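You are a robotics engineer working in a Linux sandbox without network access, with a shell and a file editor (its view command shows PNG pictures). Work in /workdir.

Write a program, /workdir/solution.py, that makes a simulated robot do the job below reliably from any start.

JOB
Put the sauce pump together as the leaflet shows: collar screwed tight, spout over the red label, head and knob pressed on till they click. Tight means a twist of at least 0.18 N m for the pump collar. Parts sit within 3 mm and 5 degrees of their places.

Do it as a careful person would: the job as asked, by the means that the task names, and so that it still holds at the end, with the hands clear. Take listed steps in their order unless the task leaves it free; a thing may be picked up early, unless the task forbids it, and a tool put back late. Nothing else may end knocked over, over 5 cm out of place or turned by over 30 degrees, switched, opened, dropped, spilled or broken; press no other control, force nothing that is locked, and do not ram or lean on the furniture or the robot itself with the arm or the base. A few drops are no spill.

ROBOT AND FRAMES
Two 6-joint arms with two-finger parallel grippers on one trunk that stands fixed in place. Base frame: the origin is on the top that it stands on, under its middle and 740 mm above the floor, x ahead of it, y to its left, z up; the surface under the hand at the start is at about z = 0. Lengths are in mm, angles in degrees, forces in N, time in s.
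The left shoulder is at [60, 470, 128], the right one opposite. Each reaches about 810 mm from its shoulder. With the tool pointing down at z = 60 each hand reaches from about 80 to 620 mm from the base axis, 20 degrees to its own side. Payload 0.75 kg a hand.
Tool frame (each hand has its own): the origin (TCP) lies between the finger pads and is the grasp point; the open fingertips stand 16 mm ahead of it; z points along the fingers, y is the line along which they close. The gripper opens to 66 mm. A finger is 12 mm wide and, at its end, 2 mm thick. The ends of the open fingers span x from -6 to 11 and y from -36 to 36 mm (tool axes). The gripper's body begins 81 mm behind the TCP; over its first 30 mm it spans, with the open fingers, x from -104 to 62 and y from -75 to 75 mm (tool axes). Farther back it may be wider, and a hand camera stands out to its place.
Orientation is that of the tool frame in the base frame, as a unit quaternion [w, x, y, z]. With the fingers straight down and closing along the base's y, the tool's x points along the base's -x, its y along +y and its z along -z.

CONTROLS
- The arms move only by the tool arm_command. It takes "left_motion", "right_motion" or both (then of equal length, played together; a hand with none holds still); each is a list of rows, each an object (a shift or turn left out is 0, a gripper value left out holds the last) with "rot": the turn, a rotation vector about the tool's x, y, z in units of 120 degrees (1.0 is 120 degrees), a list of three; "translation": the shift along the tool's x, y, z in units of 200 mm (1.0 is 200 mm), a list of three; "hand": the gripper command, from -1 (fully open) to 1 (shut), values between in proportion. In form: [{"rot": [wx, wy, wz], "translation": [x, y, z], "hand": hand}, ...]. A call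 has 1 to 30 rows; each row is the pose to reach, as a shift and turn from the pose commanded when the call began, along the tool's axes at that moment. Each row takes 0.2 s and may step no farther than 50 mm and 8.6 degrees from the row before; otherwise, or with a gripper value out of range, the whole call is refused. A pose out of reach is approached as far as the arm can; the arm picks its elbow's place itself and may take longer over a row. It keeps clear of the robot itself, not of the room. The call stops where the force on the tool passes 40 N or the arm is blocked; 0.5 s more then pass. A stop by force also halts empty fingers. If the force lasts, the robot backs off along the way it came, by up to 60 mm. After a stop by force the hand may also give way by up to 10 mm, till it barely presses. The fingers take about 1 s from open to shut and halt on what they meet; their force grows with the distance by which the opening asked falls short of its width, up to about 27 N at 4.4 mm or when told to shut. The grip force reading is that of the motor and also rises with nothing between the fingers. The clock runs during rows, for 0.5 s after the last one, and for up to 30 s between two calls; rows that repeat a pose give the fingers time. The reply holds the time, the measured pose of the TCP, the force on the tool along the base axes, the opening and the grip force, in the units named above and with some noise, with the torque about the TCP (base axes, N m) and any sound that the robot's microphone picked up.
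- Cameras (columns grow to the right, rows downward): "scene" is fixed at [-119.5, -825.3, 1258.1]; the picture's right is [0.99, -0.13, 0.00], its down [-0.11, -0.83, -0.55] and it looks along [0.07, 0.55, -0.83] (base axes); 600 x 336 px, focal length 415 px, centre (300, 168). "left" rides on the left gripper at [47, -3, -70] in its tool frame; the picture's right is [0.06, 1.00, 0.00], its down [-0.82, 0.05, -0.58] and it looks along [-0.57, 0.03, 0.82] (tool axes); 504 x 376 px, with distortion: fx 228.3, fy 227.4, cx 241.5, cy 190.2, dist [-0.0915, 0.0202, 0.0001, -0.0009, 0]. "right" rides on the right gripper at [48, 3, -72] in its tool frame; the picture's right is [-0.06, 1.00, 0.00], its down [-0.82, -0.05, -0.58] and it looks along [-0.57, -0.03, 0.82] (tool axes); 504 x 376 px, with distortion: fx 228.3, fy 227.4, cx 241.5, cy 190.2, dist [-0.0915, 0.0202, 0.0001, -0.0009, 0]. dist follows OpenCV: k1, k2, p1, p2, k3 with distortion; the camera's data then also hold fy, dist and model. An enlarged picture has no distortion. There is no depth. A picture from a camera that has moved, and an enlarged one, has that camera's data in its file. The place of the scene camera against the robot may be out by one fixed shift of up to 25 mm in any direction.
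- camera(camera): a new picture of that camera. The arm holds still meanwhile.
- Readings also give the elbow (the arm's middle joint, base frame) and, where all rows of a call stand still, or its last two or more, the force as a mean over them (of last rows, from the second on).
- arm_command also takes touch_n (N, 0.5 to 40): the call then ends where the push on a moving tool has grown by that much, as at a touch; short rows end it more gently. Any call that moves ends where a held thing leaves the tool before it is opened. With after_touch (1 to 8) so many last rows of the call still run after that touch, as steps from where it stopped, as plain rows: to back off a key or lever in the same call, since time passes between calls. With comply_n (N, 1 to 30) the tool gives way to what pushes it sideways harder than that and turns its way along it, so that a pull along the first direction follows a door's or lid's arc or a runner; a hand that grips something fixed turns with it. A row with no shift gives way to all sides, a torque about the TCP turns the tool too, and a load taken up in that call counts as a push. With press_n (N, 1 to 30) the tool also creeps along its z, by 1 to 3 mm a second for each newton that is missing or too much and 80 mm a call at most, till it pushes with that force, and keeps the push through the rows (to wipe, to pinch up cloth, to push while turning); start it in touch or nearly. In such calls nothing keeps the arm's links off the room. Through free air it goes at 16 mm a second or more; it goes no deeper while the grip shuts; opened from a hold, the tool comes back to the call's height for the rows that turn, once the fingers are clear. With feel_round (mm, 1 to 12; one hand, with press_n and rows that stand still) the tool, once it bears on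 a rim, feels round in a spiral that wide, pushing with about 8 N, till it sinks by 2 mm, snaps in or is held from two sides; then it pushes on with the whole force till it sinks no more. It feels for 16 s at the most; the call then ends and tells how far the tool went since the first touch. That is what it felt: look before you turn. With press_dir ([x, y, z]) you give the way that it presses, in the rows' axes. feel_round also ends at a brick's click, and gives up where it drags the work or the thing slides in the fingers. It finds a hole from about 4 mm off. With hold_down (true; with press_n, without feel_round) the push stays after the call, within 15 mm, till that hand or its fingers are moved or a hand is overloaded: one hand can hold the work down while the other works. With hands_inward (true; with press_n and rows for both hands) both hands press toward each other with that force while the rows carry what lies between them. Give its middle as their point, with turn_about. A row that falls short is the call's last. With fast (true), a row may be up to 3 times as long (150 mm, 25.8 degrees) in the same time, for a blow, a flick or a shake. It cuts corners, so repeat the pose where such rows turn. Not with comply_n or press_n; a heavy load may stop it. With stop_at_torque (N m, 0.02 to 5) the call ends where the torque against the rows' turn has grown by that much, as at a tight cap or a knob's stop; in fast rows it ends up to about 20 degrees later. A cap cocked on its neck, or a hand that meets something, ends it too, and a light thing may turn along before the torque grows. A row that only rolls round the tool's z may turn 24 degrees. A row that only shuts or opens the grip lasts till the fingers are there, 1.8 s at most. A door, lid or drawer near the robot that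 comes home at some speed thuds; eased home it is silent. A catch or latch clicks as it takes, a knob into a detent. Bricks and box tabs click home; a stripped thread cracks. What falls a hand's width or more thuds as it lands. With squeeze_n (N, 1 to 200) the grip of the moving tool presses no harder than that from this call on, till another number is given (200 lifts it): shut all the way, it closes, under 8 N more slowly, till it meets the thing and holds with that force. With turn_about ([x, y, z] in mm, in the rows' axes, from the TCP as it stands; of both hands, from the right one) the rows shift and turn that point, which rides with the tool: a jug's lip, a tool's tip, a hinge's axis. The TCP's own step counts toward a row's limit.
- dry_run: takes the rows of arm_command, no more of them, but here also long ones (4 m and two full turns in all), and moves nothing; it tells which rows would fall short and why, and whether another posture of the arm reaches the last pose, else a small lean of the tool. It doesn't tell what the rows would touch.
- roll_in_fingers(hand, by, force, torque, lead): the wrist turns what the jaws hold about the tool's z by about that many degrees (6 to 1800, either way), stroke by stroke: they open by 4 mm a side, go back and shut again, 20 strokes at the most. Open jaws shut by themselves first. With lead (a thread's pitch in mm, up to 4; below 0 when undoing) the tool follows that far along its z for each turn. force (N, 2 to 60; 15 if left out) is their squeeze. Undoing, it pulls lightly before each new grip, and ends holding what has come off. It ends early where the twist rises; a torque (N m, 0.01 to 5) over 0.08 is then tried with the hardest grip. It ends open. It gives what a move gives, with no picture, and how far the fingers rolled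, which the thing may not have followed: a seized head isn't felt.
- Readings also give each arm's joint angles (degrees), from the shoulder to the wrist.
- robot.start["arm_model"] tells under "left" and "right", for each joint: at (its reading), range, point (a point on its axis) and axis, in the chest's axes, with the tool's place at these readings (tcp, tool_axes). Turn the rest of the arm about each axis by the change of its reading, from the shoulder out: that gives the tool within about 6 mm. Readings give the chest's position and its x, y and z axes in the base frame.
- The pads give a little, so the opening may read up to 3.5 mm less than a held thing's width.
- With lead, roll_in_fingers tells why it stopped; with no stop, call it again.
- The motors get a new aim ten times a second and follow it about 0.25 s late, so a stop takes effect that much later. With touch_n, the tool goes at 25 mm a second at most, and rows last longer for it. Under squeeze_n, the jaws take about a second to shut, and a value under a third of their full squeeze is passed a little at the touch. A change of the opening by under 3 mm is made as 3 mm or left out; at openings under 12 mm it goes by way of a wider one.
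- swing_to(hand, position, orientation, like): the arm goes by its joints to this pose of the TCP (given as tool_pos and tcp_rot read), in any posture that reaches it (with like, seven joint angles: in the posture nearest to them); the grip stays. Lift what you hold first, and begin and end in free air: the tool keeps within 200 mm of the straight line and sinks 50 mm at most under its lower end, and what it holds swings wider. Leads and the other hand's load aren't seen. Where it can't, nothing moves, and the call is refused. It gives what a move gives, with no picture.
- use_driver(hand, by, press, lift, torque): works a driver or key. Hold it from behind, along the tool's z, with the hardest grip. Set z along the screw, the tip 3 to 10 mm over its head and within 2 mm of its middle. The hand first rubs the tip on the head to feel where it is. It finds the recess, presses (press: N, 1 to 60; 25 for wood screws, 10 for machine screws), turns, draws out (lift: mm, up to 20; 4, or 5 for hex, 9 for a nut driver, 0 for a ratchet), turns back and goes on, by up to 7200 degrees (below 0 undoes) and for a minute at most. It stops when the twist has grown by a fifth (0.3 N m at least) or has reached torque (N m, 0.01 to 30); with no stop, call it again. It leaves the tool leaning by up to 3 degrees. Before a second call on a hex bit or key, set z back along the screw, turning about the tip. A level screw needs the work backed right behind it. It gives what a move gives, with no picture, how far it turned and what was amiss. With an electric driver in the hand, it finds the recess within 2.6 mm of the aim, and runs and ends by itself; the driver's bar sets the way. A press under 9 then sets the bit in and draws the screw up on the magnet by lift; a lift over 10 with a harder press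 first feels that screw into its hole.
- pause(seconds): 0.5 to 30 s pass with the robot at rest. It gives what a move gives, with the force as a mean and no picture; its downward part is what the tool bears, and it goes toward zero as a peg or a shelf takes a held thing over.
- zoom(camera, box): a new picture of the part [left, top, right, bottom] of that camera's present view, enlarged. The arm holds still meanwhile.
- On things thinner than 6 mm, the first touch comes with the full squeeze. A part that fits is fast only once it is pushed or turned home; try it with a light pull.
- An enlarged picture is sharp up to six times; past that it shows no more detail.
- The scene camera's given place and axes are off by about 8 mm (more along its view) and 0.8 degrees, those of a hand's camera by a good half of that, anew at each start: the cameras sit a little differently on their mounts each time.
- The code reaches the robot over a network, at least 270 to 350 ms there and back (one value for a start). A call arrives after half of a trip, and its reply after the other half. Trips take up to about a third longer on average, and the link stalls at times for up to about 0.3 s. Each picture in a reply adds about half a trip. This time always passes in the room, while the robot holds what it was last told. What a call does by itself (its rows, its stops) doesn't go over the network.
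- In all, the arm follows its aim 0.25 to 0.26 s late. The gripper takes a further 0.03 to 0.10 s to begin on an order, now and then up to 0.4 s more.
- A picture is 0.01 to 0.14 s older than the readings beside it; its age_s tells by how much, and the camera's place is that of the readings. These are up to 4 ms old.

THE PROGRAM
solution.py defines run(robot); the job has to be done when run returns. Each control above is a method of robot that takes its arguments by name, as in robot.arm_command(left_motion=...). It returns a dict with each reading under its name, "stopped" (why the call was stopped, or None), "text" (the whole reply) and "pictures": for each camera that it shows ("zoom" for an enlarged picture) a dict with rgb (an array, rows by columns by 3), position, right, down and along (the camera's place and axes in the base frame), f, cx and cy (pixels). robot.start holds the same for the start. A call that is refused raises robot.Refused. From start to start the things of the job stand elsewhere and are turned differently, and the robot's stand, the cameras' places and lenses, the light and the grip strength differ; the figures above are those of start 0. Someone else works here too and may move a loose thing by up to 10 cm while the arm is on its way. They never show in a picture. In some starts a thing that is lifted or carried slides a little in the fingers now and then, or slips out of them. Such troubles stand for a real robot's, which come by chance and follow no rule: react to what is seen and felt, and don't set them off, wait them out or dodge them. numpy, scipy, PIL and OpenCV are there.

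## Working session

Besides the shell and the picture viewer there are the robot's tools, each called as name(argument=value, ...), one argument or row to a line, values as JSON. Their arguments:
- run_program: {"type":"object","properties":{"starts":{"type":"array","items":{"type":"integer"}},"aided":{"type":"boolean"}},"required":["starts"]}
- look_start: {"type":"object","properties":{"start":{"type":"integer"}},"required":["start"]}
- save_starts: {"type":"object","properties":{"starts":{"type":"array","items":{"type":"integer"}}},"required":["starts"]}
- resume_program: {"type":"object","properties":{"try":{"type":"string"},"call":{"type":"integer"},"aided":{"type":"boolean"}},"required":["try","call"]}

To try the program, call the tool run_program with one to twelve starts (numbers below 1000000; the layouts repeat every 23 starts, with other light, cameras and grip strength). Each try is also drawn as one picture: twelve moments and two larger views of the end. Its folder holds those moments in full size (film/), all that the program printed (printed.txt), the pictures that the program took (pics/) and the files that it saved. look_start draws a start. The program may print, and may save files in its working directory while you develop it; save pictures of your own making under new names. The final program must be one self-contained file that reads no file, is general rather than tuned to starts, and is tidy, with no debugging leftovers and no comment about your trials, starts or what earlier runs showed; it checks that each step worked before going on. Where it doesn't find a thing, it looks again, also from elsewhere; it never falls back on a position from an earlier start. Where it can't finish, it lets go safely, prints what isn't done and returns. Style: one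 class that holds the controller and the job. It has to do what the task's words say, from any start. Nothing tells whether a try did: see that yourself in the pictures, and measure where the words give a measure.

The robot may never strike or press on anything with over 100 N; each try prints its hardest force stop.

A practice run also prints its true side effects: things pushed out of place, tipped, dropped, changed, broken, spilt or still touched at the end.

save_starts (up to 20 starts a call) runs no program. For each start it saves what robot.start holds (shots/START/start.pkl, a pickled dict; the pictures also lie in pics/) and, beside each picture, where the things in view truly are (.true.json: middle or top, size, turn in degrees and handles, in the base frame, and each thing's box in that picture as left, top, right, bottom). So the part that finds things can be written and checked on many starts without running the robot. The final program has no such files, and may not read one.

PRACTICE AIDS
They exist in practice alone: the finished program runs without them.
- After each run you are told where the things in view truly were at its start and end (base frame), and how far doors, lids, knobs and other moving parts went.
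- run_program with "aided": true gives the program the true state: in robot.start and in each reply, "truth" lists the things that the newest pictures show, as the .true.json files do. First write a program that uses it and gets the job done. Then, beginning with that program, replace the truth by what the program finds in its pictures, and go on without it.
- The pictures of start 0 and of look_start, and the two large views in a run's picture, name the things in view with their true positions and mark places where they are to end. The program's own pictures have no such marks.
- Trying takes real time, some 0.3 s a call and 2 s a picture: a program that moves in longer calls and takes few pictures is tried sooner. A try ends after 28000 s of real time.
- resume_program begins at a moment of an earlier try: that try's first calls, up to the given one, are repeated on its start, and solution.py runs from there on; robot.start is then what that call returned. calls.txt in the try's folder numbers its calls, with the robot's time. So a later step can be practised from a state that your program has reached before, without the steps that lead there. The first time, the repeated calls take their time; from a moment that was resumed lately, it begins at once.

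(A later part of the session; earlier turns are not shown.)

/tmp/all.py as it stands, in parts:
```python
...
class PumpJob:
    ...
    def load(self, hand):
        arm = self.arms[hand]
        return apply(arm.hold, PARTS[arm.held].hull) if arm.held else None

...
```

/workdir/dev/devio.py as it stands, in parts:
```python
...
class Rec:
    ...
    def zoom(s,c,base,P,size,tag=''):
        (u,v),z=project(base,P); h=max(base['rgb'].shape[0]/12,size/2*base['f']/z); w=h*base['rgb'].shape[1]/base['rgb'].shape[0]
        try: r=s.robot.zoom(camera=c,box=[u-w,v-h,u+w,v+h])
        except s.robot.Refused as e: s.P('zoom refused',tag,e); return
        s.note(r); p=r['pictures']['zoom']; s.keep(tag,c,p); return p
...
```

```bash
cd /workdir; cat src/m_motion.py src/n_looking.py
```

```text
# ---------------------------------------------------------------- the controller and the job

HANDS = ('left', 'right')
TILE = 220
TILES = [np.array([x, y, 0.0]) for x in range(-220, 500, TILE) for y in range(-440, 500, TILE) if -760 < x - y < 760 and y - x < 500]
SCENE_ERRORS = np.r_[[15] * 3, [0.8] * 3]
LOG = open('log.txt', 'w', buffering=1)
HOME = np.array([0.0, -19, 91, 0, 109, 0])


class Trouble(Exception):
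    """A step has not worked."""


def other(hand):
    return HANDS[hand == 'left']


def camera_pose(picture):
    T = shift(picture['position'])
    axes = np.array([picture['right'], picture['down'], picture['along']]).T
    T[:3, :3] = Rotation.from_matrix(axes).as_matrix()
    return T


def read_pose(reply, hand):
    T = shift(reply[hand + '_tool_pos'])
    T[:3, :3] = Rotation.from_quat(np.roll(reply[hand + '_tcp_rot'], -1)).as_matrix()
    return T


class PumpJob:
    def __init__(self, robot):
        self.robot = robot
        start = robot.start
        self.lenses = {name: start['pictures'][name] for name in (*HANDS, 'scene')}
        self.scene_error = np.zeros(6)
        self.arms = {}
        for hand in HANDS:
            model = start['arm_model'][hand]
            mount = inv(read_pose(start, hand)) @ camera_pose(self.lenses[hand])
            self.arms[hand] = SimpleNamespace(
                side=np.sign(model['axis'][0][2]), errors=np.zeros(len(ARM_ERRORS)), lead=np.zeros(6),
                shoulder=np.round(np.add(model['point'][1], start['chest position'])),
                given_mount=mount, mount=mount, held=None, hold=None)
        self.places = {}
        self.take_in(start)

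    # ------------------------------------------------------------ moving

    def take_in(self, reply):
        self.reply = reply
        for hand, arm in self.arms.items():
            arm.q = joints_for(arm, read_pose(reply, hand))
            arm.gap = reply[hand + '_finger_gap']
        return reply

    def tool(self, hand):
        arm = self.arms[hand]
        return true_pose(arm, arm.q, arm.errors)

    def command(self, hand, rows, **options):
        return self.take_in(self.robot.arm_command(**{hand + '_motion': rows}, **options))

    def aims_for(self, hand, path, relax):
        """The poses to command so that the soft, rubbing joints follow this path of joint angles."""
        arm = self.arms[hand]
        lead, last = arm.lead, arm.q
        aims = [link_poses(arm, last - GIVE * joint_loads(arm, last) + lead)[-1]]
        for q in path:
            loads = joint_loads(arm, q)
            moving = np.abs(q - last) > 0.03
            lead = np.where(moving, np.sign(q - last) * (FRICTION + LOAD_FRICTION * np.abs(loads)), lead)
            last = np.where(moving, q, last)
            aims.append(link_poses(arm, q - GIVE * loads + lead)[-1])
        if relax:
            lead = np.zeros(6)
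            aims += [aims[-1]] * 2 + [link_poses(arm, q - GIVE * loads)[-1]]
        return aims, lead

    @staticmethod
    def rows_between(aims):
        steps = [inv(aims[0]) @ aim for aim in aims[1:]]
        return [{'translation': (s[:3, 3] / 200).tolist(), 'rot': (rotvec_of(s) / 120).tolist()}
                for s in steps]

    def follow(self, hand, path, relax=True, **options):
        """Moves along a path of joint angles, one a row. Tells whether nothing stopped it."""
        aims, self.arms[hand].lead = self.aims_for(hand, path, relax)
        for first in range(0, len(aims) - 1, 30):
            if self.command(hand, self.rows_between(aims[first:first + 31]), **options)['stopped']:
                return False
        return True

    def joint_path(self, hand, a, b, pace=38):
        """Joint angles from a to b, so close that each is a row's step from the last."""
        arm = self.arms[hand]
        tools = [link_poses(arm, a + (b - a) * share)[-1] for share in np.linspace(0, 1, 9)]
        steps = np.array([gap_between(*pair) for pair in zip(tools, tools[1:])])
        count = int(8 * max(norm(steps[:, :3], axis=1).max() / pace, norm(steps[:, 3:], axis=1).max() / 6.5)) + 1
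        return [a + (b - a) * (k + 1) / count for k in range(count)]

    def line_path(self, hand, A, B, pace):
        step = gap_between(A, B)
        count = int(max(norm(step[:3]) / pace, norm(step[3:]) / min(pace / 2, 6.5))) + 1
        return [readings_for(self.arms[hand], blend(A, B, (k + 1) / count)) for k in range(count)]

    def glide(self, hand, T, pace=10, **options):
        """Moves the tool straight to T, by pace mm a row."""
        return self.follow(hand, self.line_path(hand, self.tool(hand), T, pace), **options)

    def settle(self, hand, T):
        """Shakes the friction out of the joints, so that the tool comes to rest at T."""
        arm = self.arms[hand]
        q = readings_for(arm, T)
        loads = joint_loads(arm, q)
        band = (FRICTION + LOAD_FRICTION * np.abs(loads)) * [1, 1, -1, 1, 1, 1]
        swings = np.repeat(np.linspace(1.5, 0.5, 10) * (-1) ** np.arange(10), 2)
        aims = [arm.q + arm.lead, *(q + band * s for s in swings), q]
        arm.lead = np.zeros(6)
        self.command(hand, self.rows_between([link_poses(arm, aim - GIVE * loads)[-1] for aim in aims]))

    def obstacles(self, *but):
        held = [arm.held for arm in self.arms.values()]
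        return [(FIXTURES, np.eye(4))] + [(PARTS[name].shape, T) for name, T in self.places.items()
                                          if name not in (*but, *held)]

    def room(self, hand, q, obstacles, gap=None, load=None, enough=30):
        """The clearance of an arm at joint angles q, with a load of points in its tool's axes."""
        arm, second = self.arms[hand], self.arms[other(hand)]
        T = true_pose(arm, q, arm.errors)
        balls = moved_balls(T, hand_balls(arm.gap if gap is None else gap))
        if load is not None:
            balls = np.vstack([balls, np.c_[apply(T, load), np.zeros(len(load))]])
        own = arm_balls(arm, q)
        others = np.vstack([arm_balls(second, second.q),
                            moved_balls(self.tool(other(hand)), hand_balls(second.gap))])
        whole = np.vstack([balls, own])
        return min(clearance(whole, obstacles, enough), apart(whole, others), apart(balls, own[-2:]))

    def load(self, hand):
        arm = self.arms[hand]
        return apply(arm.hold, PARTS[arm.held].hull) if arm.held else None

    def travel(self, hand, goal):
        """Takes an arm through free air to these joint angles."""
        start, obstacles, load = self.arms[hand].q, self.obstacles(), self.load(hand)
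        ends = start, goal
        raised = [np.maximum(q - [0, 22, 0, 0, 0, 0], LOWEST) for q in ends]
        folded = [np.r_[q[0], HOME[1:5], q[5]] for q in ends]
        needs = [self.room(hand, q, obstacles, load=load, enough=45) for q in ends]
        options = []
        for vias in ([], raised[:1], raised[1:], raised, [raised[0], *folded, raised[1]]):
            stops = [start, *vias, goal]
            path = [q for a, b in zip(stops, stops[1:]) for q in self.joint_path(hand, a, b)]
            wanted = [min(45, needs[0] + 6 * (k + 1), needs[1] + 6 * (len(path) - 1 - k)) for k in range(len(path))]
            spare = min(self.room(hand, q, obstacles, load=load, enough=45) - 0.75 * w for q, w in zip(path, wanted))
            options.append((spare, path))
            if spare >= 0:
                break
        spare, path = max(options, key=lambda option: option[0])
        if spare < -20 or not self.follow(hand, path):
            raise Trouble(f'the {hand} arm found no free way')

    # ------------------------------------------------------------ looking

    def eye(self, camera, given, errors=None):
        """Where a camera truly is whose picture gives this pose for it."""
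        if camera == 'scene':
            return nudged(given, self.scene_error if errors is None else errors)
        arm = self.arms[camera]
        q = joints_for(arm, given @ inv(arm.given_mount))
        return true_pose(arm, q, arm.errors if errors is None else errors) @ arm.mount

    def view_of(self, camera, picture):
        view = make_view(picture, self.eye(camera, camera_pose(picture)))
        view.camera, view.given = camera, camera_pose(picture)
        if camera in HANDS:
            view.tool = view.pose @ inv(self.arms[camera].mount)
            view.screens = [(fingers(self.arms[camera].gap), view.tool)]
        return view

    def look(self, camera, points=None, margin=15):
        """A view from a camera: the whole, or enlarged round these points if it can show them."""
        if points is None:
            return self.view_of(camera, self.robot.camera(camera=camera)['pictures'][camera])
        lens = self.lenses[camera]
        pose = self.eye(camera, camera_pose(lens)) if camera == 'scene' else self.tool(camera) @ self.arms[camera].mount
        local = apply(inv(pose), points)
        flat = local[:, :2] / np.maximum(local[:, 2:], 10)
        square = np.minimum((flat ** 2).sum(1, keepdims=True), 2)
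        flat = flat * np.polyval([*lens.get('dist', [0, 0])[1::-1], 1], square)
        size = np.array(lens['rgb'].shape[1::-1])
        half = lens['f'] * (np.ptp(flat, axis=0) / 2 + margin / max(local[:, 2].min(), 10))
        half = size * np.clip((half / size).max(), 1 / 12, 1 / 2)
        middle = lens['f'] * (flat.min(0) + flat.max(0)) / 2 + [lens['cx'], lens['cy']]
        middle = np.clip(middle, half, size - half)
        box = np.r_[middle - half, middle + half].tolist()
        return self.view_of(camera, self.robot.zoom(camera=camera, box=box)['pictures']['zoom'])

    def vantage(self, hand, point, distance, facing, lean, roll, way=None):
        """The tool's pose that has the point this far from its camera, along a way in tool axes."""
        mount = self.arms[hand].mount
        ahead = mount[:3, 3] + distance * (mount[:3, 2] if way is None else unit(way))
        return tool_pose(point, facing, lean, roll) @ shift(-ahead)

    def bearing(self, hand, point):
        return heading(point - self.arms[hand].shoulder)

    def floor(self, points):
        """The height of the table or board under these points."""
        on_board = [within(MAT, apply(inv(self.places[name]), points * [1, 1, 0] + Z))
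                    for name in ('board', 'mat') if name in self.places]
        return BOARD * np.any(on_board, axis=0)

    def known_bodies(self, view, but):
        """Clouds of points for the robot and all that is known to stand on the table and boards."""
        clouds = [apply(T, piece.points) for shape, T in self.obstacles(but) for piece in shape if piece is not MAT]
        star = np.vstack([np.eye(3), -np.eye(3)])
        for hand, arm in self.arms.items():
            links = arm_balls(arm, arm.q)
            for balls in (links[:-2], links[-2:], moved_balls(self.tool(hand), hand_balls(arm.gap)))[:2 + (hand != view.camera)]:
                clouds.append((balls[:, None, :3] + balls[:, None, 3:] * star).reshape(-1, 3))
        return clouds

    def sift(self, view, name, middle, half):
        """The best guess, with its score, for each way that a part may rest in a square of the table."""
        thing = PARTS[name]
        grain = norm(middle - view.pose[:3, 3]) / view.f
        explain(view, self.known_bodies(view, name), grain)
        guesses = []
        for k, rest in enumerate(thing.rests):
            period = 360 if k else thing.period
            step = max(2.5 * grain, thing.radius / (9 if period else 20))
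            steps = np.arange(-half, half + step, step)
            spots = middle + np.array(np.meshgrid(steps, steps, 0)).reshape(3, -1).T
            spots[:, 2] = self.floor(spots) * (name not in BASES)
            centres = spots + apply(rest, thing.middle)
            free = on_table(spots) & in_frame(view, project(view, centres))
            free &= view.calm[cells_of(view, centres)] < 0.4 * thing.radius + 4
            free[free] = distances(centres[free], self.obstacles(name), 6) > 5
            if free.any():
                yaws = np.linspace(0, period, int(np.radians(period) * thing.radius / 2 / step) + 1, endpoint=False)
                guesses.append(max((scan(view, thing, shift(middle) @ turn(Z * yaw) @ rest, spots[free] - middle,
                                         step, period / len(yaws) / 2) for yaw in yaws), key=lambda guess: guess[0]))
        return guesses

    def examine(self, camera, name, T, spread):
        """Fits a part, thought to be near T, to an enlarged picture of it."""
        thing = PARTS[name]
        view = self.look(camera, apply(T, thing.hull), 10 + 2 * norm(spread[0]))
        view.screens += [(PARTS[n].shape, self.places[n]) for n in ('crock', 'board', 'lid')
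                         if n != name and n in self.places]
        fit = fit_pose(view, thing.shape, T, spread)
        fit.view, fit.score = view, 0
        edges = edges_seen(view, thing.shape, fit.pose)
        if len(edges.points) >= 12:
            fit.score = fit.seen * colour_match(view, thing, inner_points(thing, fit.pose, edges))
        return fit

    def find_bases(self):
        """Finds the two boards and the crock in the scene camera's pictures."""
        view = self.look('scene')
        self.sightings = []
        for name in BASES:
            guesses = [guess for middle in TILES for guess in self.sift(view, name, middle, TILE / 2)
                       if all(norm((guess[1] - T)[:2, 3]) > 120 for T in self.places.values())]
            fits = [self.examine('scene', name, T, spread_of(9, [1, 1, 4]))
                    for _, T in sorted(guesses, key=lambda guess: -guess[0])[:3]]
            fit = max(fits, key=lambda fit: fit.score)
            print(name, np.round([g[0] for g in sorted(guesses, key=lambda guess: -guess[0])[:4]], 2), np.round([f.score for f in fits], 2), file=LOG)
            self.sightings.append((fit.view, name, fit))
            foot = on_level(fit.view, project(fit.view, fit.pose[:3, 3]), 0)
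            self.places[name] = shift(foot) @ turn(Z * heading(fit.pose[:3, 0]))

    def survey_postures(self, hand, count=8):
        """Postures, as unlike as may be, from which the hand's camera sees the boards or the crock."""
        arm, rng, options = self.arms[hand], np.random.default_rng(0), []
        obstacles = self.obstacles()
        for name in BASES * 150:
            point = self.places[name][:3, 3]
            facing, lean, roll = rng.uniform([-70, -20, -150], [70, 40, 150])
            T = self.vantage(hand, point, rng.uniform(300, 430), self.bearing(hand, point) + facing, lean, roll)
            q = joints_for(arm, T)
            if (joint_margin(q) > 8 and 190 < T[2, 3] < 350 and -5 < q[0] * arm.side * np.sign(-arm.shoulder[1]) < 150
                    and self.room(hand, q, obstacles, enough=60) > 55):
                options.append(q)
        chosen = options[:1]
        scaled = np.array(options) / np.std(options, axis=0)
        while len(chosen) < count:
            chosen.append(options[cdist(scaled, chosen / np.std(options, axis=0)).min(1).argmax()])
        return sorted(chosen, key=lambda q: q[5])

    def adjust(self, sightings):
        """Finds the errors of the arms and the scene camera that best agree with these sightings."""
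        sizes = np.r_[ARM_ERRORS, ARM_ERRORS, SCENE_ERRORS, [50, 50, 5] * len(BASES)]
        views = {id(view): view for view, _, _ in sightings}
        terms = []
        for view, name, fit in sightings:
            shake = spread_of(0.3, 0.07, fit.pose[:3, 3] - view.pose[:3, 3]) * (1 if view.camera in HANDS else 0.3)
            terms.append((id(view), name, inv(view.pose) @ fit.pose,
                          inv(np.linalg.cholesky(fit.cover + shake @ shake.T))))

        def unpack(p):
            *errors, moves = np.split(p * sizes, np.cumsum([len(ARM_ERRORS)] * 2 + [6]))
            return (dict(zip((*HANDS, 'scene'), errors)),
                    {name: nudged(self.places[name], np.array([x, y, 0, 0, 0, yaw]))
                     for name, (x, y, yaw) in zip(BASES, moves.reshape(-1, 3))})

        @functools.lru_cache(maxsize=500)
        def eye(key, errors):
            return self.eye(views[key].camera, views[key].given, np.array(errors))

        def misfits(p):
            errors, places = unpack(p)
            return np.concatenate([p] + [
                weigh @ gap_between(eye(key, tuple(errors[views[key].camera])) @ local, places[name])
                for key, name, local, weigh in terms])

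        p = np.zeros(len(sizes))
        for scale in (30, 2):
            r = least_squares(misfits, p, loss='cauchy', f_scale=scale, max_nfev=6); p = r.x
        print('adjust', np.round(norm(r.fun[len(p):].reshape(-1, 6), axis=1), 1), '\n', np.round(p, 1), file=LOG)
        errors, places = unpack(p)
        self.scene_error = errors['scene']
        for hand, arm in self.arms.items():
            arm.errors = errors[hand]
        self.places.update(places)

    def calibrate(self):
        """Learns where the cameras truly sit and how far the arms are from their readings."""
        for hand, arm in self.arms.items():
            view = self.look(hand)
            view.pose, view.screens = arm.mount, []
            arm.mount = inv(fit_pose(view, fingers(arm.gap), np.eye(4), spread_of(5, 0.5)).pose) @ arm.mount
            self.travel(hand, HOME)
        self.find_bases()
        views = []
        for hand in HANDS:
            for q in self.survey_postures(hand):
                self.travel(hand, q)
                views.append(self.look(hand))
            self.travel(hand, HOME)
        for shifts, turns in ((14, 3.5), (3, 0.7)):
            sightings = list(self.sightings)
            for view in views:
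                view.pose = self.eye(view.camera, view.given)
                sightings += self.sight_bases(view, shifts, turns)
            self.adjust(sightings)

    def sight_bases(self, view, shifts, turns):
        """Fits the boards and the crock to a hand's view: first all as one, then each by itself."""
        eye, arm = view.pose[:3, 3], self.arms[view.camera]
        screens = [(fingers(arm.gap), view.pose @ inv(arm.mount)), (FIXTURES[:2], np.eye(4))]
        view.screens = screens
        T = shift(on_level(view, view.centre, 0))
        near = [name for name in BASES if norm(self.places[name][:3, 3] - eye) < 650]
        if not near:
            return []
        whole = [piece for name in near for piece in placed(PARTS[name].shape, inv(T) @ self.places[name])]
        spread = spread_of(shifts, turns, T[:3, 3] - eye)
        guess = search_pose(view, whole, search_pose(view, whole, T, spread), spread * 0.3)
        moved = refine_pose([view], whole, T, spread * 5, guess, (4, 4, 3, 3)).pose @ inv(T)
        sightings = []
        for name in near:
            view.screens = screens + [(PARTS[n].shape, moved @ self.places[n]) for n in near if n != name]
            fit = refine_pose([view], PARTS[name].shape, moved @ self.places[name], spread_of(15, 5), reaches=(3, 2, 2))
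            if fit.seen > 0.4 and fit.count > 40:
                sightings.append((view, name, fit))
        print(view.camera, [(n, round(float(f.seen), 2), f.count) for _, n, f in sightings], file=LOG)
        view.maps.clear()
        return sightings

    def free_at(self, name, T):
        """Whether the part could be there, for all the other things that are known."""
        middle = apply(T, PARTS[name].middle)
        return clearance(np.array([[*middle, 0]]), self.obstacles(name)) > 2

    def best_of(self, camera, name, guesses):
        """Examines the best guesses at a part; notes its place if one of them holds good."""
        guesses = [T for score, T in sorted(guesses, key=lambda guess: -guess[0])
                   if score > 0.3 and self.free_at(name, T)]
        fits = [self.examine(camera, name, T, spread_of([4, 4, 2], [4, 4, 5])) for T in guesses[:4]]
        print(name, camera, [(round(float(f.score), 2), apply(f.pose, PARTS[name].middle).round().astype(int).tolist()) for f in fits], file=LOG)
        fit = max(fits, key=lambda fit: fit.score, default=None)
        if fit and fit.score > 0.3:
            self.places[name] = fit.pose
        return name in self.places

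    def find(self, names):
        """Looks for loose parts all over the table with the scene camera."""
        guesses = {name: [] for name in names}
        corners = np.array(list(itertools.product((-TILE / 2, TILE / 2), (-TILE / 2, TILE / 2), (0, 100))))
        for middle in TILES:
            view = self.look('scene', middle + corners, 30)
            for name in names:
                guesses[name] += self.sift(view, name, middle, TILE / 2)
        for name in names:
            print(name, [(round(float(s), 2), apply(T, PARTS[name].middle).round().astype(int).tolist()) for s, T in sorted(guesses[name], key=lambda guess: -guess[0])[:4]], file=LOG)
            self.best_of('scene', name, guesses[name])
```

```bash
cd /workdir; cat dev/build.py dev/dbg.py dev/lib.py tmp/x4.py tmp/d1.py; ls runs; ls runs/015_start0 shots/0
```

```text
import glob,sys
def source(): return ''.join(open(f).read() for f in sorted(glob.glob('/workdir/src/*.py')))
if __name__=='__main__':
    s=source()
    for f in sys.argv[1:]: s+='\n'+open(f).read()
    open('/workdir/solution.py','w').write(s); compile(s,'solution.py','exec'); print(len(s.splitlines()),'lines')
import pickle,time
np.set_printoptions(precision=2,suppress=True,linewidth=170)
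TRUE={'crock':'sauce crock','lid':'crock lid','cylinder':'pump cylinder','ball':'valve ball','spring':'pump spring','piston':'pump piston','ring':'portion ring','collar':'pump collar','head':'spout head','knob':'pump knob','board':'blue peg board'}
def P(*a): print(*a,file=LOG)
class Spy:
    def __init__(s,robot): s.r=robot; s.start=robot.start; s.Refused=robot.Refused; s.truth={}; s.note(robot.start); s.last=None; s.n=0
    def note(s,r):
        if 'truth' in r:
            t=r['truth']; t=t if isinstance(t,list) else t['things']
            s.truth.update({a['name']:a for a in t})
    def __getattr__(s,k):
        def f(**kw):
            s.n+=1; r=getattr(s.r,k)(**kw); s.note(r); s.last=r; return r
        return f
    def pose(s,n):
        t=s.truth.get(TRUE.get(n))
        return t and shift([*t['centre'][:2],t['foot_top_z'][0]])@turn(Z*t['yaw'])
def slim(view): return dict(rgb=view.rgb,f=view.f,cx=view.centre[0]+.5,cy=view.centre[1]+.5,pose=view.pose,camera=view.camera,tool=getattr(view,'tool',None))
import glob,pickle,sys; sys.path.insert(0,"/workdir/dev")
import build; _s=build.source().replace("open('log.txt', 'w', buffering=1)",'sys.stdout'); open('/tmp/all.py','w').write(_s); exec(compile(_s,'/tmp/all.py','exec'))
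sys.path.insert(0,'/workdir'); from tools_mont import mont
np.set_printoptions(precision=2,suppress=True,linewidth=160)
def picpose(p):
    T=np.eye(4); R=np.array([p['right'],p['down'],p['along']]).T; u,_,v=np.linalg.svd(R); T[:3,:3]=u@v; T[:3,3]=p['position']; return T
def viewof(p): return make_view(p,picpose(p))
def draw(view,items,k=1,dots=False):
    im=cv2.resize(view.rgb[...,::-1].copy(),None,fx=k,fy=k,interpolation=cv2.INTER_CUBIC)
    for shape,T,col in items:
        e=edges_seen(view,shape,T,pitch=5)
        for p,a in zip(e.pixels,e.along):
            p=(p+0.5)*k-0.5
            cv2.line(im,tuple(((p-a)*16).astype(int)),tuple(((p+a)*16).astype(int)),col,1,cv2.LINE_AA,4)
    return im
def readpose(r,h):
    q=r[h+'_tcp_rot']; T=np.eye(4); T[:3,:3]=Rotation.from_quat([*q[1:],q[0]]).as_matrix(); T[:3,3]=r[h+'_tool_pos']; return T
def truthpose(t,foot=True):
    return shift([*t['centre'][:2],t['foot_top_z'][0] if foot else t['centre'][2]])@turn(Z*t['yaw'])
def unslim(d):
    v=make_view(dict(rgb=d['rgb'],f=d['f'],cx=d['cx'],cy=d['cy']),d['pose']); v.camera=d['camera']; v.tool=d.get('tool')
    if v.tool is not None: v.screens=[(fingers(d.get('gap',66)),v.tool)]
    return v
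def run(robot):
    robot=Spy(robot); J=PumpJob(robot); out=[]; t=time.process_time()
    J.calibrate(); P('cpu',time.process_time()-t)
    look=J.look
    def spy(*a,**k):
        v=look(*a,**k); out.append(slim(v)); return v
    J.look=spy
    J.find(['lid','knob','ring','collar','cylinder','head','piston','spring','ball']); P('cpu',time.process_time()-t)
    off=J.places['crock'][:3,3]-robot.pose('crock')[:3,3]; P('off',off)
    for n in STEPS:
        t=robot.truth.get(TRUE[n])
        if t: P('ERR',n,t['centre'],t['tilt'],apply(J.places[n],PARTS[n].middle)-t['centre']-off if n in J.places else None, round(angle_between(Z,J.places[n][:3,2])) if n in J.places else '')
    pickle.dump((out,J.places,robot.truth,off),open('views.pkl','wb'))
exec(open('/workdir/dev/lib.py').read()); import time
TRUE={'crock':'sauce crock','lid':'crock lid','cylinder':'pump cylinder','ball':'valve ball','spring':'pump spring','piston':'pump piston','ring':'portion ring','collar':'pump collar','head':'spout head','knob':'pump knob','board':'blue peg board'}
for run in sys.argv[1:]:
    out,places,truth,off=pickle.load(open(f'runs/{run}/views.pkl','rb'))
    J=PumpJob.__new__(PumpJob); J.places={n:places[n] for n in BASES}; J.arms={}; V=[unslim(o) for o in out[:len(TILES)]]
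    for n in ['lid','knob','ring','collar','cylinder','head','piston','spring','ball']:
        t=time.time(); c=np.array(truth[TRUE[n]]['centre'])+off
        G=sorted([g for v,m in zip(V,TILES) for g in J.sift(v,n,m,TILE/2)],key=lambda g:-g[0])
        ok=[norm(apply(T,PARTS[n].middle)-c)<14 and abs(angle_between(Z,T[:3,2])-truth[TRUE[n]]['tilt'])<30 for s,T in G]
        k=ok.index(True) if any(ok) else None
        if k is not None: J.places[n]=G[k][1]
        print(run[4:],n,'rank',k,'%.2f'%G[k][0] if k is not None else '',[(round(float(s),2),*apply(T,PARTS[n].middle).round().astype(int).tolist()) for (s,T),o in zip(G,ok) if not o][:2],'%.1fs'%(time.time()-t))
002_start1
004_start0
005_start12
006_start12
007_start13
008_start16
008_start3
009_start13
009_start3
010_start5
011_start5
012_start5
013_start3
014_start12
014_start6
015_start0
015_start13
015_start20
015_start25
runs/015_start0:
calls.txt
film
film.png
log.txt
pics
printed.txt
solution.py
views.pkl

shots/0:
pics
start.pkl
```

View /workdir/start0/pics/000_scene.png

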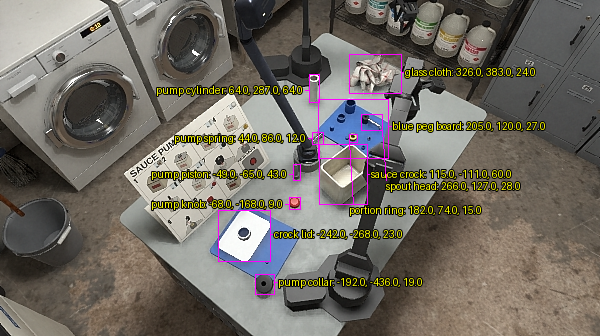

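```bash
cd /workdir; python3 -c "
import json,glob
f=glob.glob('shots/6/pics/*scene*.true.json')[0]
t=json.load(open(f)); t=t if isinstance(t,list) else t['things']
for a in t: print({k:v for k,v in a.items() if k!='box'})
"; ls runs/014_start6/pics | head -50; cat runs/014_start6/calls.txt | tail -5; ls pics tmp
```

```text
{'name': 'sauce crock', 'centre': [150.0, 52.0, 60.0], 'size': [150.0, 112.0, 120.0], 'yaw': 41.0, 'tilt': 0, 'foot_top_z': [0.0, 120.0]}
{'name': 'crock lid', 'centre': [-129.0, -205.0, 23.0], 'size': [154.0, 116.0, 29.0], 'yaw': 53.0, 'tilt': 0, 'foot_top_z': [8.0, 37.0]}
{'name': 'pump cylinder', 'centre': [117.0, 360.0, 64.0], 'size': [39.0, 39.0, 128.0], 'yaw': -116.0, 'tilt': 0, 'foot_top_z': [0.0, 128.0]}
{'name': 'valve ball', 'centre': [330.0, 155.0, 16.0], 'size': [15.0, 15.0, 15.0], 'yaw': 140.0, 'tilt': 0, 'foot_top_z': [8.0, 23.0]}
{'name': 'pump spring', 'centre': [340.0, 46.0, 31.0], 'size': [24.0, 24.0, 62.0], 'yaw': -175.0, 'tilt': 0, 'foot_top_z': [0.0, 62.0]}
{'name': 'pump piston', 'centre': [387.0, 284.0, 51.0], 'size': [25.0, 25.0, 86.0], 'yaw': 111.0, 'tilt': 0, 'foot_top_z': [8.0, 94.0]}
{'name': 'portion ring', 'centre': [267.0, 182.0, 15.0], 'size': [28.0, 28.0, 14.0], 'yaw': 45.0, 'tilt': 0, 'foot_top_z': [8.0, 22.0]}
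{'name': 'pump collar', 'centre': [223.0, -51.0, 13.0], 'size': [54.0, 54.0, 26.0], 'yaw': -101.0, 'tilt': 0, 'foot_top_z': [0.0, 26.0]}
{'name': 'spout head', 'centre': [372.0, 233.0, 28.0], 'size': [28.0, 89.0, 39.0], 'yaw': 45.0, 'tilt': 0, 'foot_top_z': [8.0, 47.0]}
{'name': 'pump knob', 'centre': [-103.0, -340.0, 17.0], 'size': [38.0, 38.0, 18.0], 'yaw': -35.0, 'tilt': 0, 'foot_top_z': [8.0, 26.0]}
{'name': 'blue peg board', 'centre': [311.0, 226.0, 27.0], 'size': [200.0, 230.0, 54.0], 'yaw': 45.0, 'tilt': 0, 'foot_top_z': [0.0, 54.0]}
{'name': 'glass cloth', 'centre': [432.0, 489.0, 24.0], 'corners': [[334.0, 483.0, 1.0], [409.0, 392.0, 13.0], [584.0, 455.0, 2.0], [505.0, 583.0, 7.0]], 'top_z': 79.0, 'own_corners': [[409.0, 392.0, 13.0], [349.0, 513.0, 1.0], [442.0, 507.0, 58.0], [584.0, 455.0, 2.0]], 'lies_open': 0.25}
000_left.json
000_left.png
000_right.json
000_right.png
000_scene.json
000_scene.png
001_left.json
001_left.png
003_right.json
003_right.png
006_scene.json
006_scene.png
007_zoom.json
007_zoom.png
008_zoom.json
008_zoom.png
009_zoom.json
009_zoom.png
010_zoom.json
010_zoom.png
011_zoom.json
011_zoom.png
013_zoom.json
013_zoom.png
014_zoom.json
014_zoom.png
015_zoom.json
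015_zoom.png
016_zoom.json
016_zoom.png
020_left.json
020_left.png
022_left.json
022_left.png
025_left.json
025_left.png
028_left.json
028_left.png
030_left.json
030_left.png
033_left.json
033_left.png
035_left.json
035_left.png
038_left.json
038_left.png
044_right.json
044_right.png
047_right.json
047_right.png
123 307.6 s arm_command
124 307.9 s zoom
125 315.1 s arm_command
126 316.5 s arm_command
127 316.8 s zoom
pics:

tmp:
a1.py
cal.pkl
d1.py
f1.py
log.txt
m1.png
m2.png
o.txt
t1.py
t2.py
t3.py
t4.py
t5.py
t6.py
t7.py
t8.py
t9.py
x1.py
x2.py
x3.py
x4.py
```

```bash
cd /workdir; python3 - <<'E'
import glob,sys
sys.path.insert(0,'.')
import cv2,numpy as np
fs=sorted(glob.glob('runs/014_start6/pics/*zoom.png'))[-24:]
ims=[cv2.resize(cv2.imread(f),(300,224)) for f in fs]
rows=[np.hstack(ims[i:i+6]) for i in range(0,24,6)]
cv2.imwrite('tmp/m1.png',np.vstack(rows))
E
ls start0/pics; ls runs/007_start13/pics | head -30
```

```text
000_left.json
000_left.png
000_right.json
000_right.png
000_scene.json
000_scene.png
000_left.json
000_left.png
000_right.json
000_right.png
000_scene.json
000_scene.png
004_left.json
004_left.png
005_zoom.json
005_zoom.png
012_left.json
012_left.png
013_zoom.json
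013_zoom.png
019_left.json
019_left.png
020_zoom.json
020_zoom.png
026_left.json
026_left.png
027_zoom.json
027_zoom.png
033_left.json
033_left.png
035_zoom.json
035_zoom.png
041_left.json
041_left.png
042_zoom.json
042_zoom.png
```

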